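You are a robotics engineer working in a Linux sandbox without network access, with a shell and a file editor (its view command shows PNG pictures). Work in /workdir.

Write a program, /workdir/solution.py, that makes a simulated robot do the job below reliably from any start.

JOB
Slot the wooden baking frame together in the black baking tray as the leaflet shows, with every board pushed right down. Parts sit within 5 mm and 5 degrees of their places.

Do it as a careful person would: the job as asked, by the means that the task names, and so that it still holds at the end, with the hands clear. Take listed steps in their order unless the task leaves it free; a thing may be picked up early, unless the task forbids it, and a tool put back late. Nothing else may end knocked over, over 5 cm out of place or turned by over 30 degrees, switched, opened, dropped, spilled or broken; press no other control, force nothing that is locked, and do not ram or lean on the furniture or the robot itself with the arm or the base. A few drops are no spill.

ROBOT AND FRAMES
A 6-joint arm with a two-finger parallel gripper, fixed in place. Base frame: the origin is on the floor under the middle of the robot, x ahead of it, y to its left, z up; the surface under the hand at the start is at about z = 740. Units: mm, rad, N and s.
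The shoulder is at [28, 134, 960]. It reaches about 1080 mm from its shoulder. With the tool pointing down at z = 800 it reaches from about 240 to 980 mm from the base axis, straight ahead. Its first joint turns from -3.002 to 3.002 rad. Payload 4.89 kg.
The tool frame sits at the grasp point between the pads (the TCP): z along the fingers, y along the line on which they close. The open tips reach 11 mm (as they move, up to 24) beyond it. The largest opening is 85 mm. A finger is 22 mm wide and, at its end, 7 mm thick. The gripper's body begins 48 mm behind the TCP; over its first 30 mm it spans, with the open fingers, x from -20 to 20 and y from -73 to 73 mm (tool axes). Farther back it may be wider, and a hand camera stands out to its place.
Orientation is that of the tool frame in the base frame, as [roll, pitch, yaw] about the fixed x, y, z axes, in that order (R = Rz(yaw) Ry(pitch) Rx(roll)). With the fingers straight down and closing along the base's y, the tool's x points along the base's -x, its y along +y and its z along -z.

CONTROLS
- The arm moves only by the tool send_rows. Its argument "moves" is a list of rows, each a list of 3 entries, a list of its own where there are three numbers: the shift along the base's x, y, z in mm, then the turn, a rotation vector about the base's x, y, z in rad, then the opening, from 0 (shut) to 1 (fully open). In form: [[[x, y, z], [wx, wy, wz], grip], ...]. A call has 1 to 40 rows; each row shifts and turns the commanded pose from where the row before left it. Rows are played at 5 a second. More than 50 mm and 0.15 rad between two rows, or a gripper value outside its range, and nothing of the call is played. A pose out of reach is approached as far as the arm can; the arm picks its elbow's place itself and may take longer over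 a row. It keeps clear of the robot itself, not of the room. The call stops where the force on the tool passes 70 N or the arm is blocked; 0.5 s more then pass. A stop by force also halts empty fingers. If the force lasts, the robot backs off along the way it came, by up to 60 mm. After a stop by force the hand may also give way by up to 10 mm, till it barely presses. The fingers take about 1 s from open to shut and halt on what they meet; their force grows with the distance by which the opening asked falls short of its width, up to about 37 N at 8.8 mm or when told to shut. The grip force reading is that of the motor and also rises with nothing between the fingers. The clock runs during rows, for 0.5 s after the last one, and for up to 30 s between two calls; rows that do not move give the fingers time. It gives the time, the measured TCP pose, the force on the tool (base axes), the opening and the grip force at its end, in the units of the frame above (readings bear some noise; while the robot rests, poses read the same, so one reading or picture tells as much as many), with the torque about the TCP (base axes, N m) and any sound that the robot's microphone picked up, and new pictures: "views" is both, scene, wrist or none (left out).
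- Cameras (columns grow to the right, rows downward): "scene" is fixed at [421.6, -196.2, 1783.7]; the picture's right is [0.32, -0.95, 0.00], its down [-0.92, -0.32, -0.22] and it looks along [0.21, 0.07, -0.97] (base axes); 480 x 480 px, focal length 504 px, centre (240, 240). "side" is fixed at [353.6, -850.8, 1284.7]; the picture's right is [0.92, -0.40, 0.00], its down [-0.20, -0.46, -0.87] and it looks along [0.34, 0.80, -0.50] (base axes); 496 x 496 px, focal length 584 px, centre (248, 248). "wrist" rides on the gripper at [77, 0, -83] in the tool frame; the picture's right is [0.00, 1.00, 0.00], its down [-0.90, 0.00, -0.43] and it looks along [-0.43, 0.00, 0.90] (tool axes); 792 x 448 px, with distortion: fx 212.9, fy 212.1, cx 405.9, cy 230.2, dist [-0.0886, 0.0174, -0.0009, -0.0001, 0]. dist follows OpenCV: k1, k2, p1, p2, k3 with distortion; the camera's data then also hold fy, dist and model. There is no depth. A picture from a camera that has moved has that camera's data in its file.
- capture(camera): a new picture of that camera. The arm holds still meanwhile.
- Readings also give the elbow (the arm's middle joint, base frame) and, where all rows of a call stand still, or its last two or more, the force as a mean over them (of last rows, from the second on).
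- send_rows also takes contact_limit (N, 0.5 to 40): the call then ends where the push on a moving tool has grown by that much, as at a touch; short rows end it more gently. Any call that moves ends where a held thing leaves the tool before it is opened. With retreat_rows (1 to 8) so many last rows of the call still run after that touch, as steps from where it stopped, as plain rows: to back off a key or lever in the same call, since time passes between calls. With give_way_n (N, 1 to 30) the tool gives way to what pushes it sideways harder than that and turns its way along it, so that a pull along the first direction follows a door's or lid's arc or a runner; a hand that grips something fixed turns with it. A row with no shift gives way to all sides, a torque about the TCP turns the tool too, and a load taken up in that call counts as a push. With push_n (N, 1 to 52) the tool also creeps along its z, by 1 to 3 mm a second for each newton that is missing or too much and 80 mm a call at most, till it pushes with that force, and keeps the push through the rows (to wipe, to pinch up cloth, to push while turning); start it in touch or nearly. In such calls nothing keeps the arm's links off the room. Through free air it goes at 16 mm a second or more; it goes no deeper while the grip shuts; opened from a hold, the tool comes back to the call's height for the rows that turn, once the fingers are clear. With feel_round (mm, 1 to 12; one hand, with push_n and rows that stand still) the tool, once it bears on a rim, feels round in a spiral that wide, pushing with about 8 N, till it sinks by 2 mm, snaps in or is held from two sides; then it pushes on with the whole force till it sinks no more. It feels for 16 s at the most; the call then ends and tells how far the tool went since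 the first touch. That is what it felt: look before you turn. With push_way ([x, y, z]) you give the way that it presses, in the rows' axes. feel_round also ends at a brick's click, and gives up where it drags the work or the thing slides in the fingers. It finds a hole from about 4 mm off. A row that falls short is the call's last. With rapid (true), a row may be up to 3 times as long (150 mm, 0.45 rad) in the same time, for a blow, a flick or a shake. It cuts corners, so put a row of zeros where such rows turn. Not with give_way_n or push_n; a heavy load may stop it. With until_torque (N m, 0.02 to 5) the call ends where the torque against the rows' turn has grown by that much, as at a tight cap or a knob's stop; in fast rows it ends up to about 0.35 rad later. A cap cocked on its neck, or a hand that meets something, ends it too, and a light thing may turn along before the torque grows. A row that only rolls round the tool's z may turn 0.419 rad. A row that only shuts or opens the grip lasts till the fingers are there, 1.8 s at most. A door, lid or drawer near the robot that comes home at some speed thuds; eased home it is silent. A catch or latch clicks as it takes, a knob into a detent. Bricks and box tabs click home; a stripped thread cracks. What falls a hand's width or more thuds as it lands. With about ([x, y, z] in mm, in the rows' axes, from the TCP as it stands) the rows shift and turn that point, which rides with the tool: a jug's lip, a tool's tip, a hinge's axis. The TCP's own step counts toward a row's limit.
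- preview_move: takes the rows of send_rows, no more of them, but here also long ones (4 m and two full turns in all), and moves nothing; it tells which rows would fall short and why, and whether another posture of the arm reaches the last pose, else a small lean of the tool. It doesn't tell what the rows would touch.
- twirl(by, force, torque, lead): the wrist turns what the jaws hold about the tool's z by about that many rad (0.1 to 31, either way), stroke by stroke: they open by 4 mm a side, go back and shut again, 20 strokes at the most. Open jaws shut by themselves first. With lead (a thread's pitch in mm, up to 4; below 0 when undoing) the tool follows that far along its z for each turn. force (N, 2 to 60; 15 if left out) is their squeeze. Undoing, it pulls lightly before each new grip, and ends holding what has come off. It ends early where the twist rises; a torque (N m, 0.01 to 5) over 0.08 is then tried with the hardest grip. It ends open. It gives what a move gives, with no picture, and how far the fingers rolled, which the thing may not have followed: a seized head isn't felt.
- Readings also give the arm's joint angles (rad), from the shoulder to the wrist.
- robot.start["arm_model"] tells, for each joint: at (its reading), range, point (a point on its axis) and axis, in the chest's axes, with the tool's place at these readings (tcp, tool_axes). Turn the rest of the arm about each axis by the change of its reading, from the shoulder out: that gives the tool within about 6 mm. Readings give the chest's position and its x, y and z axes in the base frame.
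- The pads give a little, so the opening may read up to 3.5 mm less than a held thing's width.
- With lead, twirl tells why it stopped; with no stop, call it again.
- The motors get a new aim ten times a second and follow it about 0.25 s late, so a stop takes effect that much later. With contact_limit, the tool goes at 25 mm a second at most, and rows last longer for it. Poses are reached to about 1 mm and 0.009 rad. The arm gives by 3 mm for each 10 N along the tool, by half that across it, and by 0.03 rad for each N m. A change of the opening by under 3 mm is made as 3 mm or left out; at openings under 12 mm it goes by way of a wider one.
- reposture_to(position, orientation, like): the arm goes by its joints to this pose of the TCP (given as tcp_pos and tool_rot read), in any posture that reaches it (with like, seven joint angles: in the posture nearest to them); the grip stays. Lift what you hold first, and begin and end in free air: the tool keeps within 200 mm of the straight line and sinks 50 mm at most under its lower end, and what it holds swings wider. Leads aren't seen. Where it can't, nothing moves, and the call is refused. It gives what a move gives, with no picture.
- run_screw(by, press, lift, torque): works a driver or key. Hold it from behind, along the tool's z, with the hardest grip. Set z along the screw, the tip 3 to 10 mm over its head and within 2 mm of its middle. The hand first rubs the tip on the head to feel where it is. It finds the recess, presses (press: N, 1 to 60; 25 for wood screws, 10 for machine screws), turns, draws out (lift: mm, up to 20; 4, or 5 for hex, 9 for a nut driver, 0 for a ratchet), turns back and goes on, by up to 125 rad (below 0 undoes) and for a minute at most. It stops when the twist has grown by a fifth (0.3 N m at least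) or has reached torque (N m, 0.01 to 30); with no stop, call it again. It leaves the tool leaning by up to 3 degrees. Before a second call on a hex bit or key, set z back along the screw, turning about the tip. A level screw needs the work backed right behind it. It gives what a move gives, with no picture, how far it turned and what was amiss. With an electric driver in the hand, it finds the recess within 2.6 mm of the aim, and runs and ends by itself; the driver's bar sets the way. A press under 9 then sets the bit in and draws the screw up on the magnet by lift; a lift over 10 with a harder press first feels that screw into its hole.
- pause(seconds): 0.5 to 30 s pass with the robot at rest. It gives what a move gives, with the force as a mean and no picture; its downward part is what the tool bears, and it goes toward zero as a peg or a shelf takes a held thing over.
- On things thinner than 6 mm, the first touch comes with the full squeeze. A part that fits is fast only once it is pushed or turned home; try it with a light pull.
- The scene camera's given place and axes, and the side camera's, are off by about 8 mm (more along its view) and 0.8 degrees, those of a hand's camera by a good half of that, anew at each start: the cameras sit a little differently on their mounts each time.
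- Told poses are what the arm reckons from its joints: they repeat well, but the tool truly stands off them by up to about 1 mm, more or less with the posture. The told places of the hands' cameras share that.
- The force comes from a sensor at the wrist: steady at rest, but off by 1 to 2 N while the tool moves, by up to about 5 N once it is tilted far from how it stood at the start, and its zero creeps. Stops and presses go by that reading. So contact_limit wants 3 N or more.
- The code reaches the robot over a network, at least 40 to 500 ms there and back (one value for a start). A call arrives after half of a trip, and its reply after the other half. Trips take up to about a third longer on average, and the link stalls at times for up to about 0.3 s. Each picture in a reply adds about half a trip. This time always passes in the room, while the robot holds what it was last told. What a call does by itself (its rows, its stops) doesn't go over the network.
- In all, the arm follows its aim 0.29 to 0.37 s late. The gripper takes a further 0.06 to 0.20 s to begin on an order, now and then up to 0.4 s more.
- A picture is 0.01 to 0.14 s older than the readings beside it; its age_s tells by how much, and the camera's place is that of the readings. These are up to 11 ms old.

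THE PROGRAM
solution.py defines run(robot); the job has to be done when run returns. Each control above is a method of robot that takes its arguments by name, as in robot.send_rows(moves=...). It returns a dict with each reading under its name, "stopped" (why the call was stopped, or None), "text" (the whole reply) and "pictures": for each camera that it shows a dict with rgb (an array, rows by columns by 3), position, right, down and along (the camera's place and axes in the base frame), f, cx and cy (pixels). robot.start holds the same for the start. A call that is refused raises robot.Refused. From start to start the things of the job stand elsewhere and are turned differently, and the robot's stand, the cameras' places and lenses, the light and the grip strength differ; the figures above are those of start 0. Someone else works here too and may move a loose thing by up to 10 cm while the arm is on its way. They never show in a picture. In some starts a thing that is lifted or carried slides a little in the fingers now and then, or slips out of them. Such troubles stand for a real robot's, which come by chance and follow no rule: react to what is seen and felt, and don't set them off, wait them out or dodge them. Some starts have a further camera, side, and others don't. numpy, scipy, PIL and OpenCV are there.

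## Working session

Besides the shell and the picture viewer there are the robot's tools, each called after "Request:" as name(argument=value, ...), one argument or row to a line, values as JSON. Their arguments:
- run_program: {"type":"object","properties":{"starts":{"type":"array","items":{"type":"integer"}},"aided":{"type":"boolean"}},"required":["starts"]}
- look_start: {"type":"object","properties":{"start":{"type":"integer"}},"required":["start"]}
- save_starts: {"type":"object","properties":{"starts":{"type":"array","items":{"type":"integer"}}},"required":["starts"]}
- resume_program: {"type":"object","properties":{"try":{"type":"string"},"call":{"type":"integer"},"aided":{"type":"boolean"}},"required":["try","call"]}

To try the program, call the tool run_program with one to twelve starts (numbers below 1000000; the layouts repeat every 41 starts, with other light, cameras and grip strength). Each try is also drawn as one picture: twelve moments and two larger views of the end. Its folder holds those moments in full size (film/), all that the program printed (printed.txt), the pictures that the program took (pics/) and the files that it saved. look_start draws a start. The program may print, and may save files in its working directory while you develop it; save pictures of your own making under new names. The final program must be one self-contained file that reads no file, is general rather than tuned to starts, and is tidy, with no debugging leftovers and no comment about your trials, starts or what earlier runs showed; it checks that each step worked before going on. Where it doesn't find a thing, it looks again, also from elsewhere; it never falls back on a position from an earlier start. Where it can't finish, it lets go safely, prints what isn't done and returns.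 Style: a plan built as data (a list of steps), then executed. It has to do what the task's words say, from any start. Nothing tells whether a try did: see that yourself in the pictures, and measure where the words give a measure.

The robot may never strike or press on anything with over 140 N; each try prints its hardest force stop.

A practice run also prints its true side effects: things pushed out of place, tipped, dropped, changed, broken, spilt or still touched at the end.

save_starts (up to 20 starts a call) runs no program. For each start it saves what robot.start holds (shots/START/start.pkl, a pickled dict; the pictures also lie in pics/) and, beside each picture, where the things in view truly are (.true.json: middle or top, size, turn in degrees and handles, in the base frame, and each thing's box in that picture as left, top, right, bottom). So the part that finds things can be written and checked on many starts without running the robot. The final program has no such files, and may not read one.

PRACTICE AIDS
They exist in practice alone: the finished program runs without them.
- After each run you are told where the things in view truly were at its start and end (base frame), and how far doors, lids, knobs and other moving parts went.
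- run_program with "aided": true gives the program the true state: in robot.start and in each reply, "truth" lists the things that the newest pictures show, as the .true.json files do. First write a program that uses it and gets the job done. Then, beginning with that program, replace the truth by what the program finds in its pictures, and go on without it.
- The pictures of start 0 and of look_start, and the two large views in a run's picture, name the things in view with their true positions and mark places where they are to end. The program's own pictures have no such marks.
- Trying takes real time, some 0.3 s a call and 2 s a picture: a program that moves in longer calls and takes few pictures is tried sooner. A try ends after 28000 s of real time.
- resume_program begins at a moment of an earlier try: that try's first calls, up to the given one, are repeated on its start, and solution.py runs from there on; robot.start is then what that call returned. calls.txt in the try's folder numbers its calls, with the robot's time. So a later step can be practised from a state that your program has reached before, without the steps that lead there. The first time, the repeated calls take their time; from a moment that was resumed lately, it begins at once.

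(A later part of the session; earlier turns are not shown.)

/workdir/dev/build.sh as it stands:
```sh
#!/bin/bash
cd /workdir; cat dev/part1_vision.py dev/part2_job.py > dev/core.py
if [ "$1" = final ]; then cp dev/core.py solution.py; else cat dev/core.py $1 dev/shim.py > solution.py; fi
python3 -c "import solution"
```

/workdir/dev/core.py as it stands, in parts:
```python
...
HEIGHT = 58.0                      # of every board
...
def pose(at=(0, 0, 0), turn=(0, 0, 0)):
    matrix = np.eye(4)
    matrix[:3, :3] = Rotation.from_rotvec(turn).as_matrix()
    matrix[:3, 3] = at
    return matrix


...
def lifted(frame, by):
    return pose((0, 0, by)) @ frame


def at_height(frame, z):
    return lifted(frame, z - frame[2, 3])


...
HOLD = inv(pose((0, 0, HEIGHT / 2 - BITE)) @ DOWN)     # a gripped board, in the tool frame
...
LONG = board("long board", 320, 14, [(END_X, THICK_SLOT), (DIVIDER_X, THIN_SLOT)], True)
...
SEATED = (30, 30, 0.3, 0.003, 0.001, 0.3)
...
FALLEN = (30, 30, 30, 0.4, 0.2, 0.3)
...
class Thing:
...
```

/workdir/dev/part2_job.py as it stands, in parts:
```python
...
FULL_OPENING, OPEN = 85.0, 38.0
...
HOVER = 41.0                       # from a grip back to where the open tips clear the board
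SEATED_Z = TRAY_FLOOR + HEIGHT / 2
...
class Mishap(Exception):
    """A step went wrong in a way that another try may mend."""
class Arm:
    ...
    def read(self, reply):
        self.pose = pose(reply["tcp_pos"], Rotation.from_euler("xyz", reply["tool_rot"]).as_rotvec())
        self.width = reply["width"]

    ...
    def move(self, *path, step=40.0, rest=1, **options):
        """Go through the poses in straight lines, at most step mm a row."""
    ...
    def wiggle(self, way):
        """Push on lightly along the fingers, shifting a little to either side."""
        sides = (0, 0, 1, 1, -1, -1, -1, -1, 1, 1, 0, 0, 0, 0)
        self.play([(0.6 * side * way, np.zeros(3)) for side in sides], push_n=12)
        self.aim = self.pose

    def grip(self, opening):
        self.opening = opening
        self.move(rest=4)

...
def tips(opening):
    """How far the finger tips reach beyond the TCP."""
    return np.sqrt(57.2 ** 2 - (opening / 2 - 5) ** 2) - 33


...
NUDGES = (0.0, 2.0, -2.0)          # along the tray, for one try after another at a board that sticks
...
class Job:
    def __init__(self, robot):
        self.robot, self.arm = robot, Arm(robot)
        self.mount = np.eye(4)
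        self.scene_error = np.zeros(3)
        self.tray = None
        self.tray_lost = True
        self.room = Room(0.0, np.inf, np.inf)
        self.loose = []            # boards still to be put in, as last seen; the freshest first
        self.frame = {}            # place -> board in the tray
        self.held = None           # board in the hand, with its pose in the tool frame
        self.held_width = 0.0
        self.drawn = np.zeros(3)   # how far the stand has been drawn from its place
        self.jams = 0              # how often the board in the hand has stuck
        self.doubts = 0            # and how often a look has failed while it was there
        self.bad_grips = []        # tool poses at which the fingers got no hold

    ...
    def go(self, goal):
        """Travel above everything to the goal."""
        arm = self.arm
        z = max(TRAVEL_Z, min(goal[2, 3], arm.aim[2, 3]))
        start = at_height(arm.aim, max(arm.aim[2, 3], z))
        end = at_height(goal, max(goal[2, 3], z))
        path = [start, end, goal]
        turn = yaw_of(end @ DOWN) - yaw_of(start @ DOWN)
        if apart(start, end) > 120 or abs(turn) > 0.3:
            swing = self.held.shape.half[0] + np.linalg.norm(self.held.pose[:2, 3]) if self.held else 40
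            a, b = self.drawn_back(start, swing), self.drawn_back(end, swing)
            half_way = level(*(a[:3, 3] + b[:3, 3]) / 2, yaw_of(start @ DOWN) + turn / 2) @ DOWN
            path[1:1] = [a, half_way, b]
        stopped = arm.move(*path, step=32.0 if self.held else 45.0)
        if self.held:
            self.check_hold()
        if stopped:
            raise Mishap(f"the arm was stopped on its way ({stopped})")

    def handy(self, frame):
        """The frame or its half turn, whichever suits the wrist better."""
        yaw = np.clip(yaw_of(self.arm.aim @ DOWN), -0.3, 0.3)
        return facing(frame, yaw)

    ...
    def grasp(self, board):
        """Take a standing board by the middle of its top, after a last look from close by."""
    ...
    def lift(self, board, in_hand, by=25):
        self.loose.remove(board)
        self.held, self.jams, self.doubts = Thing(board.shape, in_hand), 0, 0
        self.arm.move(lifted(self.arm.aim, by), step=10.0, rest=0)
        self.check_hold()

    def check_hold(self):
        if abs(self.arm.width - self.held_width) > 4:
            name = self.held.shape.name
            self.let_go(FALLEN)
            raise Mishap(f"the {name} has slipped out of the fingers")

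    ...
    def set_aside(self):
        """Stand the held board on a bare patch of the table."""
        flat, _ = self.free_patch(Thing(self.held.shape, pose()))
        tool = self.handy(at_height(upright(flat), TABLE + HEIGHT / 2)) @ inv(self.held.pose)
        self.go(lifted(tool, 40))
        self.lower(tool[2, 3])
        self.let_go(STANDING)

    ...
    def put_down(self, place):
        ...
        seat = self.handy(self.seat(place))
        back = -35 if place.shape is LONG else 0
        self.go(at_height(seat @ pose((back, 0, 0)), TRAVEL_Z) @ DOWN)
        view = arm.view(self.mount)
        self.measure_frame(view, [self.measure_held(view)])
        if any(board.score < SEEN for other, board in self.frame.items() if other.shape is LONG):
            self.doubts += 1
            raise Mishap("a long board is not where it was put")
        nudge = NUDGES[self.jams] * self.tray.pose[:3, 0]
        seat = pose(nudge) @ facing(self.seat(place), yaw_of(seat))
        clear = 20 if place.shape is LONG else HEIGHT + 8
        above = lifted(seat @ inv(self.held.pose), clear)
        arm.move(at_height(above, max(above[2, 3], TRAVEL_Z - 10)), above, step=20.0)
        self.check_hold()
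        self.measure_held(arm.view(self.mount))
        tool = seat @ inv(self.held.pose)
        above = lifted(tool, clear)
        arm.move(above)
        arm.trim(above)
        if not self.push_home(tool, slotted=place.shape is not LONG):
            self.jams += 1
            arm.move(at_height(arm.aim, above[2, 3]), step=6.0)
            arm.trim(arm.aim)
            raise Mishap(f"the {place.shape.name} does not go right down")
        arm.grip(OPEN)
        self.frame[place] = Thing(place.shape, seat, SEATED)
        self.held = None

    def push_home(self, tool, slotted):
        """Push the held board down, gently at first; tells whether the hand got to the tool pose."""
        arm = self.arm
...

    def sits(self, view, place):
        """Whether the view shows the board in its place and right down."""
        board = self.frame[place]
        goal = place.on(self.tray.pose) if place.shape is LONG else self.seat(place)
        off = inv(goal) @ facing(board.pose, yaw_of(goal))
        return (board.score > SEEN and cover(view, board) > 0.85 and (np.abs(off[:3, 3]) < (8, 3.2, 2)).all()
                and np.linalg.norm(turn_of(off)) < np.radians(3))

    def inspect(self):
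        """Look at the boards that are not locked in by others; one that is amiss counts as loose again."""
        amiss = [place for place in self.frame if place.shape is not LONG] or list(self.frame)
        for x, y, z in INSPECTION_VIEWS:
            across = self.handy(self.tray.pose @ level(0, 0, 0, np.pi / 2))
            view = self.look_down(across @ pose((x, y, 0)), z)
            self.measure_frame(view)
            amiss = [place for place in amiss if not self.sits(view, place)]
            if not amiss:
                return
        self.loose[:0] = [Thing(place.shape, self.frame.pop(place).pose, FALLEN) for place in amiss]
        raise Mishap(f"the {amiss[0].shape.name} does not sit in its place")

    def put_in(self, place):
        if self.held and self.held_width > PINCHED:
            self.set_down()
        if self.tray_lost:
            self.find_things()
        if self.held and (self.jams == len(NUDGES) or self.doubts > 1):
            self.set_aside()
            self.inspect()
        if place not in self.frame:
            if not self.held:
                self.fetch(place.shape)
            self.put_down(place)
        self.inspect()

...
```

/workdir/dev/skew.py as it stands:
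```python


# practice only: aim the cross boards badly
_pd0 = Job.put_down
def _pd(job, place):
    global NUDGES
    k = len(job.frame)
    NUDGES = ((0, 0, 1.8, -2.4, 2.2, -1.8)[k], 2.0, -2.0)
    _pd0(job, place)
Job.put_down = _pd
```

Request:
run_program(
  starts=[3003,135,136],
  aided=true,
)

```text
start 3003: the program ran to its end; ended at 263 s after 137 calls; force stops 0; side effects: none; picture: runs/038_start3003/film.png
truly, at the start (base frame, mm): black baking tray middle [757.0, -53.0, 748.0], turned -99.0 degrees; long board middle [828.0, 297.0, 775.0], turned 8.0 degrees; end board middle [752.0, -405.0, 775.0], turned -75.0 degrees; thin divider middle [690.0, -421.0, 775.0], turned -75.0 degrees; long board middle [836.0, 233.0, 775.0], turned 8.0 degrees; end board middle [876.0, -372.0, 775.0], turned -75.0 degrees; thin divider middle [814.0, -388.0, 775.0], turned -75.0 degrees; drying stand middle [783.0, -397.0, 751.0], turned -75.0 degrees
truly, at the end (base frame, mm): black baking tray middle [758.0, -54.0, 748.0], turned -99.0 degrees; long board middle [701.0, -45.0, 773.0], turned 81.0 degrees; end board middle [741.0, -184.0, 773.0], turned -8.0 degrees; thin divider middle [753.0, -98.0, 778.0], turned -8.0 degrees; long board middle [820.0, -63.0, 773.0], turned 81.0 degrees; end board middle [781.0, 77.0, 773.0], turned -8.0 degrees; thin divider middle [767.0, -10.0, 773.0], turned -8.0 degrees; baking frame leaflet middle [1122.0, 49.0, 873.0], turned -88.0 degrees; drying stand middle [832.0, 265.0, 751.0], turned 8.0 degrees; drying stand middle [783.0, -397.0, 751.0], turned -75.0 degrees
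The frame stands in the tray, with every board right down.

start 135: the program ran to its end; ended at 356 s after 173 calls; force stops 0; side effects: none; picture: runs/038_start135/film.png
truly, at the start (base frame, mm): black baking tray middle [740.0, -87.0, 748.0], turned -91.0 degrees; long board middle [721.0, 268.0, 775.0], turned 26.0 degrees; end board middle [734.0, -426.0, 775.0], turned -121.0 degrees; thin divider middle [680.0, -393.0, 775.0], turned -121.0 degrees; long board middle [749.0, 211.0, 775.0], turned 26.0 degrees; end board middle [844.0, -492.0, 775.0], turned -121.0 degrees; thin divider middle [789.0, -459.0, 775.0], turned -121.0 degrees; drying stand middle [735.0, 239.0, 751.0], turned 26.0 degrees
truly, at the end (base frame, mm): black baking tray middle [741.0, -87.0, 748.0], turned -91.0 degrees; long board middle [800.0, -86.0, 773.0], turned 88.0 degrees; end board middle [736.0, -217.0, 773.0], turned 178.0 degrees; thin divider middle [739.0, -128.0, 773.0], turned 178.0 degrees; long board middle [680.0, -83.0, 773.0], turned 88.0 degrees; end board middle [744.0, 47.0, 773.0], turned 178.0 degrees; thin divider middle [741.0, -41.0, 773.0], turned 179.0 degrees; baking frame leaflet middle [1044.0, -129.0, 873.0], turned -85.0 degrees; drying stand middle [735.0, 239.0, 751.0], turned 26.0 degrees; drying stand middle [758.0, -441.0, 751.0], turned -121.0 degrees
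slot in the first divider: the thin divider does not go right down
slot in the second divider: the thin divider does not go right down
The frame stands in the tray, with every board right down.

start 136: the program ran to its end; ended at 264 s after 142 calls; force stops 0; side effects: none; picture: runs/038_start136/film.png
truly, at the start (base frame, mm): black baking tray middle [762.0, -174.0, 748.0], turned 26.0 degrees; long board middle [743.0, 162.0, 775.0], turned -14.0 degrees; end board middle [693.0, -521.0, 775.0], turned -65.0 degrees; thin divider middle [635.0, -548.0, 775.0], turned -65.0 degrees; long board middle [728.0, 100.0, 775.0], turned -14.0 degrees; end board middle [808.0, -466.0, 775.0], turned -65.0 degrees; thin divider middle [751.0, -493.0, 775.0], turned -65.0 degrees
truly, at the end (base frame, mm): black baking tray middle [762.0, -174.0, 748.0], turned 26.0 degrees; long board middle [734.0, -120.0, 773.0], turned 26.0 degrees; end board middle [643.0, -232.0, 773.0], turned -64.0 degrees; thin divider middle [721.0, -193.0, 773.0], turned -64.0 degrees; long board middle [787.0, -227.0, 773.0], turned 26.0 degrees; end board middle [880.0, -115.0, 773.0], turned -64.0 degrees; thin divider middle [801.0, -154.0, 773.0], turned -64.0 degrees; baking frame leaflet middle [1107.0, -165.0, 873.0], turned -93.0 degrees; drying stand middle [722.0, -507.0, 751.0], turned -65.0 degrees; drying stand middle [736.0, 131.0, 751.0], turned -14.0 degrees
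The frame stands in the tray, with every board right down.
```

```bash
cd /workdir; dev/build.sh final; grep -h -B1 -A2 "push_n" runs/038*/log.txt | sed "s/{'contact_limit': \([0-9]*\)}/cl\1/; s/the force on the tool changed.*//" | cut -c1-130
```

```text
  #103 t215 n9 d[-0.6, -0.6, -20.4] cl14 -> [739.1, -218.4, 815.0] F [0.3, -0.1, -1.6] w 14.0 STOP in row 5: 
  #104 t219 n14 d[0.0, 0.0, 0.0] {'push_n': 12} -> [739.5, -218.9, 789.4] F [-0.8, 2.5, 11.1] w 14.0  
  #105 t221 n7 d[-1.1, -0.0, -6.5] cl10 -> [739.5, -218.8, 787.7] F [1.2, 2.6, 18.2] w 14.0  
  #106 t224 n4 d[0.0, 0.0, 0.0]  -> [739.4, -218.7, 787.8] F [-0.3, 0.0, 0.3] w 38.5  
--
  #125 t261 n9 d[0.0, -0.7, -20.8] cl14 -> [742.4, -39.6, 818.8] F [-0.6, 0.2, 1.1] w 8.8 STOP in row 4: 
  #126 t265 n14 d[0.0, 0.0, 0.0] {'push_n': 12} -> [742.7, -39.7, 818.7] F [-2.9, 0.7, 11.3] w 8.8  
  #127 t268 n9 d[0.0, 0.0, 40.5]  -> [742.9, -39.4, 854.4] F [-0.3, 0.4, -0.9] w 8.8  
  #128 t269 n2 d[0.0, 0.0, 4.8]  -> [742.4, -39.5, 859.0] F [-0.3, 0.1, -0.9] w 8.8  
--
  #157 t325 n9 d[0.2, -0.8, -19.5] cl14 -> [742.9, -130.8, 813.7] F [0.7, 1.0, -0.2] w 8.8 STOP in row 6: 
  #158 t329 n14 d[0.0, 0.0, 0.0] {'push_n': 12} -> [743.0, -130.5, 811.7] F [0.4, 2.8, 11.6] w 8.8  
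  #159 t332 n10 d[0.0, 0.0, 46.9]  -> [741.6, -131.1, 853.3] F [-0.1, 0.2, -1.3] w 8.8  
  #160 t333 n2 d[1.4, 0.0, 5.3]  -> [742.8, -130.5, 859.3] F [0.2, 0.2, -1.1] w 8.8  
--
  #113 t212 n10 d[0.4, 0.2, -22.4] cl14 -> [802.3, -153.6, 816.1] F [-0.2, -0.2, -0.9] w 8.8 STOP in row 5: 
  #114 t216 n14 d[0.0, 0.0, 0.0] {'push_n': 12} -> [803.0, -153.0, 790.3] F [-2.4, 1.4, 11.0] w 8.8  
  #115 t218 n8 d[-0.7, -0.7, -8.1] cl10 -> [803.0, -153.1, 790.3] F [0.1, 0.5, 3.0] w 8.8 STOP in row 6: 
  #116 t220 n4 d[0.0, 0.0, 0.0]  -> [802.9, -153.1, 789.9] F [0.0, 0.5, 0.5] w 38.0  
--
  #131 t251 n9 d[0.4, -0.7, -19.2] cl14 -> [751.8, -96.1, 817.4] F [0.7, 1.5, 1.5] w 8.8 STOP in row 5: 
  #132 t255 n14 d[0.0, 0.0, 0.0] {'push_n': 12} -> [751.8, -97.3, 798.0] F [-3.8, 1.6, 5.1] w 8.8  
  #133 t257 n11 d[0.5, -0.0, -12.3] cl10 -> [751.6, -97.2, 795.1] F [0.5, 1.1, 1.5] w 8.8 STOP in row 6: 
  #134 t259 n4 d[0.0, 0.0, 0.0]  -> [752.8, -97.4, 795.1] F [1.0, 0.4, 1.5] w 38.5  
```

```bash
cd /workdir/dev; python3 - <<'E'
s=open('part2_job.py').read()
s=s.replace('''        if not self.push_home(tool, slotted=place.shape is not LONG):
''','''        if not self.push_home(tool, slotted):
''')
s=s.replace('''        arm = self.arm
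        seat = self.handy(self.seat(place))
        back = -35 if place.shape is LONG else 0
''','''        arm, slotted = self.arm, place.shape is not LONG
        seat = self.handy(self.seat(place))
        back = 0 if slotted else -35
''')
s=s.replace("clear = 20 if place.shape is LONG else HEIGHT + 8","clear = HEIGHT + 8 if slotted else 20")
s=s.replace('''        self.frame[place] = Thing(place.shape, seat, SEATED)
        self.held = None
''','''        self.frame[place] = Thing(place.shape, seat, SEATED)
        self.held = None
        if slotted and not self.press():
            self.reject([place])
''')
s=s.replace('''    def sits(self''','''    def press(self):
        """Press on the board just let go with the shut finger tips; tells whether it is then right down."""
        arm = self.arm
        clear, on_top = lifted(arm.aim, HOVER + 4), SEATED_Z + HEIGHT / 2 + tips(0)
        arm.move(clear, step=15.0)
        arm.grip(0)
        arm.move(at_height(clear, on_top - 10), step=2.0, contact_limit=20)
        proud = arm.pose[2, 3] - on_top
        arm.move(clear, step=15.0, rest=0)
        arm.opening = OPEN
        return -5 < proud < 2

    def reject(self, places):
        """Count boards that are amiss in the frame as loose again."""
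        self.loose[:0] = [Thing(place.shape, self.frame.pop(place).pose, FALLEN) for place in places]
        raise Mishap(f"the {places[0].shape.name} does not sit in its place")

    def sits(self''')
s=s.replace('''        self.loose[:0] = [Thing(place.shape, self.frame.pop(place).pose, FALLEN) for place in amiss]
        raise Mishap(f"the {amiss[0].shape.name} does not sit in its place")
''','''        self.reject(amiss)
''')
s=s.replace("Look at the boards that are not locked in by others; one that is amiss counts as loose again.","Check on the boards that are not locked in by others, from as many sides as it takes.")
open('part2_job.py','w').write(s)
E
./build.sh dev/skew.py
```

```text
(no output)
```

Request:
run_program(
  starts=[3003,135,137,138],
  aided=true,
)

```text
start 3003: the program ran to its end; ended at 304 s after 158 calls; force stops 0; side effects: none; picture: runs/039_start3003/film.png
truly, at the start (base frame, mm): black baking tray middle [757.0, -53.0, 748.0], turned -99.0 degrees; long board middle [828.0, 297.0, 775.0], turned 8.0 degrees; end board middle [752.0, -405.0, 775.0], turned -75.0 degrees; thin divider middle [690.0, -421.0, 775.0], turned -75.0 degrees; long board middle [836.0, 233.0, 775.0], turned 8.0 degrees; end board middle [876.0, -372.0, 775.0], turned -75.0 degrees; thin divider middle [814.0, -388.0, 775.0], turned -75.0 degrees; drying stand middle [783.0, -397.0, 751.0], turned -75.0 degrees
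truly, at the end (base frame, mm): black baking tray middle [757.0, -53.0, 748.0], turned -99.0 degrees; long board middle [700.0, -45.0, 773.0], turned 81.0 degrees; end board middle [738.0, -185.0, 773.0], turned -9.0 degrees; thin divider middle [753.0, -98.0, 773.0], turned -9.0 degrees; long board middle [819.0, -64.0, 773.0], turned 81.0 degrees; end board middle [780.0, 76.0, 773.0], turned -9.0 degrees; thin divider middle [767.0, -11.0, 773.0], turned -9.0 degrees; baking frame leaflet middle [1122.0, 49.0, 873.0], turned -88.0 degrees; drying stand middle [832.0, 265.0, 751.0], turned 8.0 degrees; drying stand middle [783.0, -397.0, 751.0], turned -75.0 degrees
The frame stands in the tray, with every board right down.

start 135: the program ran to its end; ended at 691 s after 250 calls; force stops 0; side effects: none; picture: runs/039_start135/film.png
truly, at the start (base frame, mm): black baking tray middle [740.0, -87.0, 748.0], turned -91.0 degrees; long board middle [721.0, 268.0, 775.0], turned 26.0 degrees; end board middle [734.0, -426.0, 775.0], turned -121.0 degrees; thin divider middle [680.0, -393.0, 775.0], turned -121.0 degrees; long board middle [749.0, 211.0, 775.0], turned 26.0 degrees; end board middle [844.0, -492.0, 775.0], turned -121.0 degrees; thin divider middle [789.0, -459.0, 775.0], turned -121.0 degrees; drying stand middle [735.0, 239.0, 751.0], turned 26.0 degrees
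truly, at the end (base frame, mm): black baking tray middle [740.0, -87.0, 748.0], turned -91.0 degrees; long board middle [820.0, 571.0, 238.0], turned -121.0 degrees; end board middle [838.0, 714.0, 229.0], turned 149.0 degrees; thin divider middle [657.0, -380.0, 775.0], turned -121.0 degrees; long board middle [572.0, 275.0, 747.0], turned -135.0 degrees; end board middle [700.0, 490.0, 241.0], turned 148.0 degrees; thin divider middle [768.0, -447.0, 775.0], turned -121.0 degrees; drying stand middle [735.0, 239.0, 751.0], turned 26.0 degrees
slot in the first end board: the end board does not go right down
slot in the first end board: the end board does not go right down
slot in the second end board: the end board does not go right down
slot in the second end board: the end board does not go right down
slot in the second end board: a long board is not where it was put
slot in the second end board: a long board is not where it was put
slot in the second end board: the end board has slipped out of the fingers
slot in the second end board: the fingers met something above the end board
slot in the second end board: the fingers met something above the end board
slot in the second end board: there is no bare patch of table
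slot in the second end board: there is no bare patch of table
slot in the second end board: there is no bare patch of table
slot in the second end board: there is no bare patch of table
slot in the second end board: there is no bare patch of table
slot in the second end board: there is no bare patch of table
slot in the second end board: there is no bare patch of table
Not done: slot in the second end board; slot in the first divider; slot in the second divider; take the hand away

start 137: the program ran to its end; ended at 331 s after 161 calls; force stops 0; side effects: none; picture: runs/039_start137/film.png
truly, at the start (base frame, mm): black baking tray middle [658.0, -71.0, 748.0], turned 159.0 degrees; long board middle [731.0, 296.0, 775.0], turned 12.0 degrees; end board middle [567.0, -373.0, 775.0], turned -74.0 degrees; thin divider middle [506.0, -391.0, 775.0], turned -74.0 degrees; long board middle [744.0, 233.0, 775.0], turned 12.0 degrees; end board middle [690.0, -338.0, 775.0], turned -74.0 degrees; thin divider middle [629.0, -356.0, 775.0], turned -74.0 degrees; drying stand middle [598.0, -364.0, 751.0], turned -74.0 degrees
truly, at the end (base frame, mm): black baking tray middle [658.0, -71.0, 748.0], turned 159.0 degrees; long board middle [636.0, -127.0, 773.0], turned -21.0 degrees; end board middle [781.0, -117.0, 773.0], turned -111.0 degrees; thin divider middle [698.0, -86.0, 773.0], turned -111.0 degrees; long board middle [679.0, -15.0, 773.0], turned -21.0 degrees; end board middle [534.0, -24.0, 773.0], turned -111.0 degrees; thin divider middle [616.0, -55.0, 773.0], turned -111.0 degrees; baking frame leaflet middle [975.0, -93.0, 873.0], turned -92.0 degrees; drying stand middle [738.0, 264.0, 751.0], turned 12.0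 degrees; drying stand middle [599.0, -364.0, 751.0], turned -74.0 degrees
The frame stands in the tray, with every board right down.

start 138: the program ran to its end; ended at 309 s after 160 calls; force stops 0; side effects: none; picture: runs/039_start138/film.png
truly, at the start (base frame, mm): black baking tray middle [817.0, -143.0, 748.0], turned -94.0 degrees; long board middle [778.0, 220.0, 775.0], turned -5.0 degrees; end board middle [659.0, -433.0, 775.0], turned -94.0 degrees; thin divider middle [595.0, -428.0, 775.0], turned -94.0 degrees; long board middle [773.0, 157.0, 775.0], turned -5.0 degrees; end board middle [786.0, -442.0, 775.0], turned -94.0 degrees; thin divider middle [722.0, -438.0, 775.0], turned -94.0 degrees; drying stand middle [776.0, 189.0, 751.0], turned -5.0 degrees
truly, at the end (base frame, mm): black baking tray middle [817.0, -143.0, 748.0], turned -94.0 degrees; long board middle [758.0, -138.0, 773.0], turned -94.0 degrees; end board middle [808.0, -273.0, 773.0], turned 176.0 degrees; thin divider middle [815.0, -186.0, 773.0], turned 176.0 degrees; long board middle [878.0, -146.0, 773.0], turned -94.0 degrees; end board middle [828.0, -10.0, 773.0], turned -4.0 degrees; thin divider middle [822.0, -97.0, 773.0], turned 176.0 degrees; baking frame leaflet middle [1109.0, -45.0, 873.0], turned -83.0 degrees; drying stand middle [690.0, -435.0, 751.0], turned -94.0 degrees; drying stand middle [776.0, 189.0, 751.0], turned -5.0 degrees
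The frame stands in the tray, with every board right down.
```

```bash
cd /workdir; dev/build.sh final; grep -H "limit': 20" runs/039*/log.txt | sed "s/{'contact_limit': \([0-9]*\)}/cl\1/; s/the force on the tool changed.*//; s/runs.039_//; s/.log.txt//" | cut -c1-130
```

```text
start135:  #106 t228 n14 d[0.0, 0.0, -22.3] cl20 -> [738.1, 42.6, 825.9] F [-0.5, 0.4, 1.2] w 0.0 STOP in row 14: 
start137:  #76 t167 n14 d[0.0, 0.0, -23.1] cl20 -> [532.7, -26.2, 825.9] F [-0.6, -0.1, 1.0] w 0.0 STOP in row 14: 
start137:  #103 t222 n13 d[0.0, 0.0, -20.2] cl20 -> [781.1, -117.4, 825.7] F [0.2, -0.5, 1.3] w 0.0 STOP in row 13: 
start137:  #130 t274 n13 d[0.0, 0.0, -20.4] cl20 -> [613.6, -55.9, 825.9] F [0.0, -0.2, 2.1] w 0.0 STOP in row 12: 
start137:  #157 t326 n12 d[0.0, 0.0, -19.4] cl20 -> [699.2, -86.1, 825.7] F [-0.2, -0.2, 1.0] w 0.0 STOP in row 12: 
start138:  #77 t157 n12 d[0.0, 0.0, -19.1] cl20 -> [826.1, -8.2, 825.4] F [-0.3, 0.0, 2.8] w 0.0 STOP in row 12: 
start138:  #106 t210 n12 d[0.0, 0.0, -19.7] cl20 -> [807.4, -274.4, 825.5] F [0.3, 0.4, 2.6] w 0.0 STOP in row 12: 
start138:  #132 t259 n10 d[0.0, 0.0, -14.3] cl20 -> [821.8, -96.0, 825.4] F [-3.6, 1.1, 16.2] w 0.0  
start138:  #156 t304 n12 d[0.0, 0.0, -19.4] cl20 -> [816.0, -185.7, 825.5] F [-3.5, 2.0, 18.0] w 0.0  
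start3003:  #77 t158 n12 d[0.0, 0.0, -19.6] cl20 -> [777.8, 78.4, 825.5] F [0.0, 0.2, 2.4] w 0.0 STOP in row 12: 
start3003:  #104 t207 n12 d[0.0, 0.0, -19.5] cl20 -> [736.3, -184.4, 825.2] F [-0.1, 1.2, 2.9] w 0.0 STOP in row 12: 
start3003:  #129 t254 n12 d[0.0, 0.0, -18.5] cl20 -> [766.6, -9.4, 825.1] F [0.7, 0.4, 1.3] w 0.0 STOP in row 12: 
start3003:  #154 t299 n13 d[0.0, 0.0, -20.0] cl20 -> [751.5, -98.0, 825.1] F [-4.5, 2.2, 19.8] w 0.0  
```

```bash
cd /workdir; L=$(grep -n "limit': 20" runs/039_start135/log.txt | head -1 | cut -d: -f1); tail -n +$((L+8)) runs/039_start135/log.txt | grep -v " n2 d\|capture\|sight_\|== lower\|== take_by\|== fetch\|maybe_fallen\|grasped" | sed "s/{'contact_limit': \([0-9]*\)}/cl\1/; s/the force on the tool changed.*//; s/dryin([^)]*) *//g; s/ [pr]-\?0\.[0-9]*//g; s/PRINT [^:]*:/!/" | cut -c1-170 | sed -n 6,62p
```

```text
  #119 t253 n15 d[22.7, 193.1, 76.9]  -> [735.7, -220.7, 893.9] F [-0.5, 0.2, -1.0] w 14.0  
     TRUTH end b(735 -220 876 y180 t0)
   held (-1.4 0.3 -0.9 y-0.05) 0.96
   tray (739.2 -86.8 747.8 y89.16) 0.99 l(-2.6 2.3 0.3 y0.22)0.95 l(-0.4 1.5 -0.4 y0.13)0.89 e(2.4 1.2 0.1 y0.55)0.81
  #121 t256 n4 d[1.8, -2.3, -37.1]  -> [737.0, -223.0, 856.6] F [-0.1, 0.3, -1.1] w 14.0  
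     TRUTH end b(737 -222 839 y180 t0)
   held (-1.0 0.3 -0.8 y-0.02) 0.93
  #125 t262 n18 d[0.0, 0.0, -61.0] cl6 -> [736.9, -222.1, 817.0] F [-0.2, 0.5, -1.3] w 14.0 STOP in row 14: 
  #126 t265 n9 d[-0.2, -0.8, -20.2] cl14 -> [738.3, -222.8, 812.7] F [0.6, 1.7, 0.5] w 14.0 STOP in row 6: 
  #127 t268 n14 d[0.0, 0.0, 0.0] {'push_n': 12} -> [738.5, -222.7, 811.7] F [0.6, 3.5, 10.7] w 14.0  
  #128 t271 n10 d[0.0, 0.0, 46.1]  -> [736.5, -223.2, 853.1] F [-0.5, 0.0, -1.1] w 14.0  
! the end board does not go right down
== put_down ['end board']
  #130 t274 n4 d[-2.7, 2.4, 37.2]  -> [736.3, -220.5, 894.6] F [-0.1, -0.1, -1.3] w 14.0  
     TRUTH end b(736 -220 877 y-180 t4) end b(739 42 773 y179 t0) long (676 -89 773 y89 t0) long (797 -90 773 y89 t0)
   held (0.8 0.8 3.5 y0.13) 0.9
   tray (739.0 -86.7 747.8 y89.17) 0.99 l(-2.9 3.5 0.4 y-0.06)0.95 l(-2.5 2.4 -0.4 y-0.03)0.91 e(2.5 2.3 -0.1 y-0.20)0.82
  #132 t276 n4 d[-2.6, 0.1, -41.5]  -> [733.0, -221.0, 853.5] F [-0.2, 0.3, -1.0] w 14.0  
     TRUTH end b(733 -220 837 y179 t4)
   held (1.2 0.9 4.3 y0.10) 0.87
  #136 t283 n18 d[0.0, 0.0, -61.0] cl6 -> [734.0, -220.4, 816.7] F [0.1, -0.4, -0.5] w 14.0 STOP in row 13: 
  #137 t286 n11 d[-1.2, 0.1, -25.0] cl14 -> [733.3, -220.6, 796.2] F [2.7, -0.4, 9.0] w 14.0  
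  #138 t288 n11 d[0.0, 0.0, -13.0] cl10 -> [733.0, -220.6, 795.0] F [0.3, -0.1, 0.1] w 14.0 STOP in row 6: 
  #139 t291 n12 d[0.0, 0.0, 57.7]  -> [732.7, -220.4, 852.8] F [0.1, 0.2, -5.1] w 14.3  
! the end board does not go right down
== put_down ['end board']
  #142 t296 n4 d[1.0, -0.8, 42.3]  -> [733.1, -221.3, 895.4] F [0.2, 0.3, -5.9] w 14.3  
     TRUTH end b(733 -221 879 y179 t4) end b(734 41 853 y180 t4) long (673 -90 860 y90 t6) long (793 -91 862 y90 t5)
   held (1.4 1.3 4.1 y0.27) 0.92
   tray (739.3 -86.8 747.8 y89.12) 0.88 l(-5.7 4.8 0.4 y0.94)0.46 l(-2.5 2.7 -0.4 y0.02)0.22 e(2.9 2.3 -0.1 y-0.15)0.09
! a long board is not where it was put
== put_down ['end board']
     TRUTH end b(729 40 853 y-179 t4) end b(734 -222 879 y-179 t4) long (671 -93 860 y91 t6) long (792 -91 862 y91 t5)
   held (1.5 1.6 4.4 y0.23) 0.89
   tray (739.1 -86.8 747.8 y89.14) 0.9 l(1.3 6.8 0.5 y2.07)0.46 l(-2.4 2.6 -0.4 y-0.00)0.21 e(2.7 2.2 -0.1 y-0.17)0.09
! a long board is not where it was put
== set_aside []
  #146 t304 n23 d[-85.3, 519.0, 255.0]  -> [647.7, 295.9, 1150.7] F [0.0, -0.2, -5.9] w 14.3  
     TRUTH end b(645 558 1109 y-180 t4) end b(648 296 1135 y-180 t4) long (586 426 1115 y90 t6) long (706 427 1118 y90 t5)
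   patch (816.2 438.2 747.0 y60.00 r90.00) 60.0 -1
  #148 t310 n19 d[167.6, 139.9, -327.4]  -> [815.4, 434.9, 824.7] F [0.3, -2.5, 0.5] w 25.2  
  #149 t312 n4 d[0.0, 0.0, 0.0]  -> [815.4, 434.6, 824.8] F [-0.0, -0.3, -0.5] w 38.0  
  #150 t315 n7 d[0.0, -0.0, 41.0]  -> [815.4, 436.0, 864.4] F [0.2, 0.3, -0.5] w 38.0  
! the end board has slipped out of the fingers
  #151 t316 n4 d[-21.6, 32.5, 96.4]  -> [793.3, 468.9, 961.0] F [-0.2, 0.1, -0.6] w 38.0  
     TRUTH end b(550 480 786 y-98 t6) end b(812 447 770 y-97 t4) long (639 497 747 y131 t90) long (689 523 781 y173 t5)
  #153 t345 n5 d[-5.0, -19.3, -60.0]  -> [789.0, 448.9, 900.7] F [-0.3, 0.5, 0.0] w 38.0  
  #155 t348 n5 d[-71.8, 96.1, 0.0]  -> [717.0, 545.8, 900.9] F [0.0, 0.0, -0.3] w 38.0  
== stand_up ['end board']
  #157 t353 n11 d[-69.3, -249.3, 250.0]  -> [647.7, 295.3, 1151.1] F [-0.1, 0.7, 0.1] w 38.0  
   patch (624.2 326.2 747.0 y45.00 r90.00) 45.0 -1
== lay_flat ['end board', '']
   pinch w22 [724.  375.7 771. ] [ 0.02 -0.01 -1.  ]
  #159 t358 n13 d[74.0, 80.0, -308.0]  -> [721.0, 375.5, 842.4] F [-0.3, -0.1, 0.2] w 29.9  
  #160 t360 n5 d[0.0, 0.0, -30.0] cl10 -> [721.4, 375.8, 812.5] F [-0.1, 0.3, 0.2] w 29.9  
  #164 t367 n11 d[0.8, -0.5, -41.0] cl6 -> [724.0, 375.1, 778.0] F [0.1, -0.2, 1.0] w 29.9 STOP in row 10: 
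  #165 t369 n6 d[-0.8, 1.0, 34.0]  -> [723.2, 376.3, 812.6] F [-0.4, 0.4, -0.6] w 29.9  
```

```bash
cd /workdir/dev; python3 - <<'E'
s=open('part2_job.py').read()
old=s[s.index('        if not self.push_home(tool, slotted):'):s.index('    def sits(self')]
new='''        if self.push_home(tool, slotted) > 4.5 and not slotted:
            arm.move(at_height(arm.aim, above[2, 3]), step=6.0)
            self.stuck()
        arm.grip(OPEN)
        self.held = None
        if slotted and not -5 < (proud := self.press()) < 1.5:
            board = Thing(place.shape, lifted(seat, proud), FALLEN)
            self.loose.insert(0, board)
            self.grasp(board)
            self.lift(board, HOLD)
            self.stuck()
        self.frame[place], self.jams = Thing(place.shape, seat, SEATED), 0

    def stuck(self):
        self.jams += 1
        raise Mishap(f"the {self.held.shape.name} does not go right down")

    def push_home(self, tool, slotted):
        """Push the held board down, gently at first; gives how far the hand stays above the tool pose."""
        arm = self.arm

        def short():
            self.check_hold()
            return arm.pose[2, 3] - tool[2, 3]

        if arm.move(lifted(tool, 5), step=4.0, contact_limit=6):
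            arm.move(lifted(tool, 5), step=3.0, contact_limit=14)
        if slotted and short() >= 12:
            arm.wiggle(tool[:3, 1])
        if short() < 12:
            arm.move(lifted(tool, -8), step=1.5, contact_limit=10)
        return short()

    def press(self):
        """Press on the board just let go with the shut finger tips; gives how far it then stands proud.

        A board that sticks in the slots must be free to right itself: held askew, it would lift the frame.
        """
        arm = self.arm
        clear, on_top = lifted(arm.aim, HOVER + 10), SEATED_Z + HEIGHT / 2 + tips(0)
        arm.move(clear, step=15.0)
        arm.grip(0)
        arm.move(at_height(clear, on_top - 10), step=2.0, contact_limit=20)
        proud = arm.pose[2, 3] - on_top
        arm.move(clear, step=15.0, rest=0)
        arm.opening = OPEN
        return proud

'''
s=s.replace(old,new)
s=s.replace('''        self.reject(amiss)
''','''        self.loose[:0] = [Thing(place.shape, self.frame.pop(place).pose, FALLEN) for place in amiss]
        raise Mishap(f"the {amiss[0].shape.name} does not sit in its place")
''')
s=s.replace("Check on the boards that are not locked in by others, from as many sides as it takes.","Look at the boards that are not locked in by others; one that is amiss counts as loose again.")
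s=s.replace("self.held, self.jams, self.doubts = Thing(board.shape, in_hand), 0, 0","self.held, self.doubts = Thing(board.shape, in_hand), 0")
s=s.replace('''        if self.held and (self.jams == len(NUDGES) or self.doubts > 1):
            self.set_aside()
''','''        if self.held and (self.jams >= len(NUDGES) or self.doubts > 1):
            self.jams = 0
            self.set_aside()
''')
s=s.replace("NUDGES[self.jams] *","NUDGES[self.jams % len(NUDGES)] *")
s=s.replace('''        self.jams = 0              # how often the board in the hand has stuck
        self.doubts = 0            # and how often a look has failed while it was there
''','''        self.jams = 0              # how often the next board has stuck
        self.doubts = 0            # how often a look has failed since it was picked up
''')
open('part2_job.py','w').write(s)
E
sed -i 's/(0, 0, 1.8, -2.4, 2.2, -1.8)/(0, 0, 2.4, -2.6, 2.4, -4.5)/' skew.py; ./build.sh dev/skew.py
```

```text
(no output)
```

Request:
run_program(
  starts=[135,3003,139,140],
  aided=true,
)

```text
start 135: the program ran to its end; ended at 1284 s after 408 calls; force stops 0; side effects: none; picture: runs/040_start135/film.png
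truly, at the start (base frame, mm): black baking tray middle [740.0, -87.0, 748.0], turned -91.0 degrees; long board middle [721.0, 268.0, 775.0], turned 26.0 degrees; end board middle [734.0, -426.0, 775.0], turned -121.0 degrees; thin divider middle [680.0, -393.0, 775.0], turned -121.0 degrees; long board middle [749.0, 211.0, 775.0], turned 26.0 degrees; end board middle [844.0, -492.0, 775.0], turned -121.0 degrees; thin divider middle [789.0, -459.0, 775.0], turned -121.0 degrees; drying stand middle [735.0, 239.0, 751.0], turned 26.0 degrees
truly, at the end (base frame, mm): black baking tray middle [741.0, -85.0, 748.0], turned -91.0 degrees; long board middle [802.0, -83.0, 773.0], turned 89.0 degrees; end board middle [740.0, -215.0, 773.0], turned 179.0 degrees; thin divider middle [742.0, -129.0, 797.0], turned 179.0 degrees; long board middle [683.0, -82.0, 773.0], turned 89.0 degrees; end board middle [744.0, 49.0, 773.0], turned 179.0 degrees; thin divider middle [743.0, -39.0, 773.0], turned 179.0 degrees; baking frame leaflet middle [1044.0, -129.0, 873.0], turned -85.0 degrees; drying stand middle [735.0, 239.0, 751.0], turned 26.0 degrees
slot in the second divider: the thin divider is not under the hand
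slot in the second divider: the fingers met something above the thin divider
slot in the second divider: the fingers met something above the thin divider
slot in the second divider: the fingers met something above the thin divider
slot in the second divider: the fingers met something above the thin divider
slot in the second divider: the fingers met something above the thin divider
slot in the second divider: the fingers met something above the thin divider
slot in the second divider: no thin divider is to be found
slot in the second divider: no thin divider is to be found
slot in the second divider: no thin divider is to be found
slot in the second divider: no thin divider is to be found
slot in the second divider: no thin divider is to be found
slot in the second divider: no thin divider is to be found
slot in the second divider: no thin divider is to be found
Not done: slot in the second divider; take the hand away

start 3003: the program ran to its end; ended at 949 s after 385 calls; force stops 0; side effects: none; picture: runs/040_start3003/film.png
truly, at the start (base frame, mm): black baking tray middle [757.0, -53.0, 748.0], turned -99.0 degrees; long board middle [828.0, 297.0, 775.0], turned 8.0 degrees; end board middle [752.0, -405.0, 775.0], turned -75.0 degrees; thin divider middle [690.0, -421.0, 775.0], turned -75.0 degrees; long board middle [836.0, 233.0, 775.0], turned 8.0 degrees; end board middle [876.0, -372.0, 775.0], turned -75.0 degrees; thin divider middle [814.0, -388.0, 775.0], turned -75.0 degrees; drying stand middle [783.0, -397.0, 751.0], turned -75.0 degrees
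truly, at the end (base frame, mm): black baking tray middle [759.0, -41.0, 748.0], turned -99.0 degrees; long board middle [703.0, -30.0, 773.0], turned 81.0 degrees; end board middle [742.0, -170.0, 773.0], turned -9.0 degrees; thin divider middle [755.0, -86.0, 798.0], turned -9.0 degrees; long board middle [821.0, -50.0, 773.0], turned 81.0 degrees; end board middle [783.0, 91.0, 773.0], turned -9.0 degrees; thin divider middle [769.0, 4.0, 773.0], turned -9.0 degrees; drying stand middle [783.0, -397.0, 751.0], turned -75.0 degrees
slot in the second divider: the thin divider is not under the hand
slot in the second divider: the thin divider is not under the hand
slot in the second divider: the fingers did not close on the thin divider
slot in the second divider: the thin divider is not under the hand
slot in the second divider: the fingers did not close on the thin divider
slot in the second divider: the thin divider is not under the hand
slot in the second divider: the fingers met something above the thin divider
slot in the second divider: the fingers met something above the thin divider
slot in the second divider: the thin divider is not under the hand
slot in the second divider: the fingers met something above the thin divider
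slot in the second divider: the fingers met something above the thin divider
slot in the second divider: the fingers met something above the thin divider
slot in the second divider: the fingers met something above the thin divider
slot in the second divider: the fingers met something above the thin divider
Not done: slot in the second divider; take the hand away

start 139: the program ran to its end; ended at 397 s after 172 calls; force stops 0; side effects: none; picture: runs/040_start139/film.png
truly, at the start (base frame, mm): black baking tray middle [760.0, -97.0, 748.0], turned -97.0 degrees; long board middle [785.0, 267.0, 775.0], turned 4.0 degrees; end board middle [731.0, -458.0, 775.0], turned -81.0 degrees; thin divider middle [668.0, -467.0, 775.0], turned -81.0 degrees; long board middle [790.0, 203.0, 775.0], turned 4.0 degrees; end board middle [858.0, -438.0, 775.0], turned -81.0 degrees; thin divider middle [795.0, -448.0, 775.0], turned -81.0 degrees
truly, at the end (base frame, mm): black baking tray middle [760.0, -97.0, 748.0], turned -97.0 degrees; long board middle [702.0, -90.0, 773.0], turned 84.0 degrees; end board middle [747.0, -227.0, 773.0], turned -6.0 degrees; thin divider middle [756.0, -139.0, 773.0], turned -6.0 degrees; long board middle [821.0, -102.0, 773.0], turned 84.0 degrees; end board middle [775.0, 35.0, 773.0], turned -6.0 degrees; thin divider middle [766.0, -52.0, 773.0], turned -6.0 degrees; baking frame leaflet middle [1150.0, -133.0, 873.0], turned -93.0 degrees; drying stand middle [788.0, 235.0, 751.0], turned 4.0 degrees; drying stand middle [759.0, -454.0, 751.0], turned -82.0 degrees
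The frame stands in the tray, with every board right down.

start 140: the program ran to its end; ended at 2065 s after 594 calls; force stops 0; side effects: none; picture: runs/040_start140/film.png
truly, at the start (base frame, mm): black baking tray middle [751.0, -120.0, 748.0], turned -143.0 degrees; long board middle [785.0, 209.0, 775.0], turned -9.0 degrees; end board middle [678.0, -445.0, 775.0], turned -104.0 degrees; thin divider middle [616.0, -429.0, 775.0], turned -104.0 degrees; long board middle [775.0, 146.0, 775.0], turned -9.0 degrees; end board middle [802.0, -476.0, 775.0], turned -104.0 degrees; thin divider middle [740.0, -460.0, 775.0], turned -104.0 degrees
truly, at the end (base frame, mm): black baking tray middle [751.0, -120.0, 748.0], turned -143.0 degrees; long board middle [716.0, -74.0, 773.0], turned 37.0 degrees; end board middle [646.0, -200.0, 773.0], turned -53.0 degrees; thin divider middle [715.0, -150.0, 797.0], turned -53.0 degrees; long board middle [788.0, -170.0, 773.0], turned 37.0 degrees; end board middle [858.0, -42.0, 773.0], turned -53.0 degrees; thin divider middle [787.0, -95.0, 773.0], turned -53.0 degrees; baking frame leaflet middle [1087.0, -61.0, 873.0], turned -85.0 degrees; drying stand middle [780.0, 178.0, 751.0], turned -9.0 degrees
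slot in the first divider: the thin divider is not under the hand
slot in the second divider: the thin divider is not under the hand
slot in the second divider: no thin divider is to be found
slot in the second divider: no thin divider is to be found
slot in the second divider: no thin divider is to be found
slot in the second divider: no thin divider is to be found
slot in the second divider: no thin divider is to be found
slot in the second divider: no thin divider is to be found
slot in the second divider: no thin divider is to be found
slot in the second divider: no thin divider is to be found
slot in the second divider: no thin divider is to be found
slot in the second divider: no thin divider is to be found
slot in the second divider: no thin divider is to be found
slot in the second divider: no thin divider is to be found
slot in the second divider: no thin divider is to be found
Not done: slot in the second divider; take the hand away
```

```bash
cd /workdir; dev/build.sh final; grep -H "limit': 20\|push_n\|PRINT" runs/040*/log.txt | sed "s/{'contact_limit': \([0-9]*\)}/cl\1/; s/the force on the tool changed.*//; s/runs.040_//; s/.log.txt//; s/ t[0-9]* n[0-9]* d\[[^]]*\]//; s/PRINT [^:]*:/!/" | cut -c1-100
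```

```text
start135:  #78 cl20 -> [743.5, 47.9, 826.0] F [0.4, 0.0, 0.7] w 0.0 STOP in row 15: 
start135:  #98 {'push_n': 12} -> [739.6, -217.9, 790.2] F [-2.7, 1.7, 11.2] w 14.0  
start135:  #103 cl20 -> [739.1, -218.6, 825.8] F [-0.2, 0.2, 0.8] w 0.0 STOP in row 10: 
start135:  #128 cl20 -> [743.3, -38.4, 826.0] F [-0.3, 0.1, 0.6] w 0.0 STOP in row 13: 
start135:  #148 {'push_n': 12} -> [742.9, -131.0, 818.7] F [-3.2, 1.6, 11.3] w 8.8  
start135:  #152 cl20 -> [743.4, -134.3, 828.5] F [0.0, -4.0, 2.0] w 0.0 STOP in row 25: 
start135:! the thin divider is not under the hand
start135:! the fingers met something above the thin divider
start135:! the fingers met something above the thin divider
start135:! the fingers met something above the thin divider
start135:! the fingers met something above the thin divider
start135:! the fingers met something above the thin divider
start135:! the fingers met something above the thin divider
start135:! no thin divider is to be found
start135:! no thin divider is to be found
start135:! no thin divider is to be found
start135:! no thin divider is to be found
start135:! no thin divider is to be found
start135:! no thin divider is to be found
start135:! no thin divider is to be found
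start135:! slot in the second divider; take the hand away
start139:  #84 cl20 -> [775.3, 36.8, 825.9] F [-1.3, 0.4, 2.7] w 0.0 STOP in row 16: 
start139:  #109 {'push_n': 12} -> [746.9, -229.4, 789.5] F [-1.1, 0.0, 2.7] w 14.1  
start139:  #114 cl20 -> [746.7, -229.2, 825.8] F [-0.4, 0.2, 1.7] w 0.0 STOP in row 15: 
start139:  #141 cl20 -> [766.8, -52.3, 825.8] F [-0.6, 0.6, 1.2] w 0.0 STOP in row 15: 
start139:  #164 {'push_n': 12} -> [757.9, -145.2, 818.8] F [-3.6, 2.0, 11.0] w 8.7  
start139:  #168 cl20 -> [758.1, -145.6, 825.8] F [-1.9, 0.2, 3.0] w 0.0 STOP in row 27: 
start139:PRINT The frame stands in the tray, with every board right down.
start140:  #67 {'push_n': 12} -> [857.8, -39.3, 837.0] F [-1.5, -0.4, 5.3] w 14.0  
start140:  #71 cl20 -> [857.9, -39.2, 825.7] F [-3.5, 1.2, 12.5] w 0.0  
start140:  #96 cl20 -> [644.3, -199.3, 825.4] F [0.1, 0.9, 0.9] w 0.0 STOP in row 15: 
start140:  #116 {'push_n': 12} -> [788.5, -92.4, 819.0] F [-3.5, 2.4, 11.4] w 8.8  
start140:  #120 cl20 -> [788.5, -91.7, 850.9] F [-0.1, 0.5, 1.0] w 0.0 STOP in row 14: 
start140:! the thin divider is not under the hand
start140:  #147 {'push_n': 12} -> [789.3, -93.4, 791.1] F [-4.2, 0.6, 11.4] w 8.8  
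start140:  #152 cl20 -> [788.7, -94.6, 825.5] F [-0.2, 0.9, 1.7] w 0.0 STOP in row 16: 
start140:  #172 {'push_n': 12} -> [716.1, -149.3, 818.9] F [-1.7, 2.7, 11.4] w 8.8  
start140:  #176 cl20 -> [715.6, -150.7, 830.6] F [-2.4, -0.5, 1.9] w 0.0 STOP in row 24: 
start140:! the thin divider is not under the hand
start140:! no thin divider is to be found
start140:! no thin divider is to be found
start140:! no thin divider is to be found
start140:! no thin divider is to be found
start140:! no thin divider is to be found
start140:! no thin divider is to be found
start140:! no thin divider is to be found
start140:! no thin divider is to be found
start140:! no thin divider is to be found
start140:! no thin divider is to be found
start140:! no thin divider is to be found
start140:! no thin divider is to be found
start140:! no thin divider is to be found
start140:! slot in the second divider; take the hand away
start3003:  #72 cl20 -> [778.2, 81.6, 825.4] F [0.6, 1.1, 1.6] w 0.0 STOP in row 15: 
start3003:  #96 cl20 -> [736.0, -184.0, 825.3] F [0.0, 0.8, 1.7] w 0.0 STOP in row 15: 
start3003:  #121 cl20 -> [765.1, -6.8, 825.3] F [0.8, 0.8, 1.5] w 0.0 STOP in row 15: 
start3003:  #142 {'push_n': 12} -> [752.4, -98.8, 818.8] F [-1.5, 2.1, 11.3] w 9.1  
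start3003:  #146 cl20 -> [752.2, -98.4, 842.8] F [-0.4, 0.9, 4.1] w 0.0 STOP in row 18: 
start3003:! the thin divider is not under the hand
start3003:  #170 {'push_n': 12} -> [751.7, -97.8, 820.4] F [-2.2, 2.6, 11.4] w 8.8  
start3003:  #174 cl20 -> [751.6, -97.5, 829.5] F [0.5, 1.1, 0.5] w 0.0 STOP in row 25: 
start3003:! the thin divider is not under the hand
start3003:! the fingers did not close on the thin divider
start3003:  #215 {'push_n': 12} -> [751.5, -94.2, 820.0] F [-1.8, 2.1, 10.9] w 8.8  
start3003:  #219 cl20 -> [751.5, -93.9, 829.6] F [0.7, 0.8, 1.2] w 0.0 STOP in row 25: 
start3003:! the thin divider is not under the hand
start3003:! the fingers did not close on the thin divider
start3003:  #257 {'push_n': 12} -> [753.6, -86.2, 819.5] F [-2.2, 1.0, 11.5] w 8.8  
start3003:  #261 cl20 -> [753.3, -86.0, 830.7] F [-0.2, 0.6, 2.7] w 0.0 STOP in row 26: 
start3003:! the thin divider is not under the hand
start3003:! the fingers met something above the thin divider
start3003:! the fingers met something above the thin divider
start3003:  #313 {'push_n': 12} -> [752.5, -86.0, 819.3] F [0.2, 1.4, 11.3] w 8.8  
start3003:  #317 cl20 -> [752.6, -88.1, 828.4] F [0.8, -2.6, 1.6] w 0.0 STOP in row 27: 
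start3003:! the thin divider is not under the hand
start3003:! the fingers met something above the thin divider
start3003:! the fingers met something above the thin divider
start3003:! the fingers met something above the thin divider
start3003:! the fingers met something above the thin divider
start3003:! the fingers met something above the thin divider
start3003:! slot in the second divider; take the hand away
```

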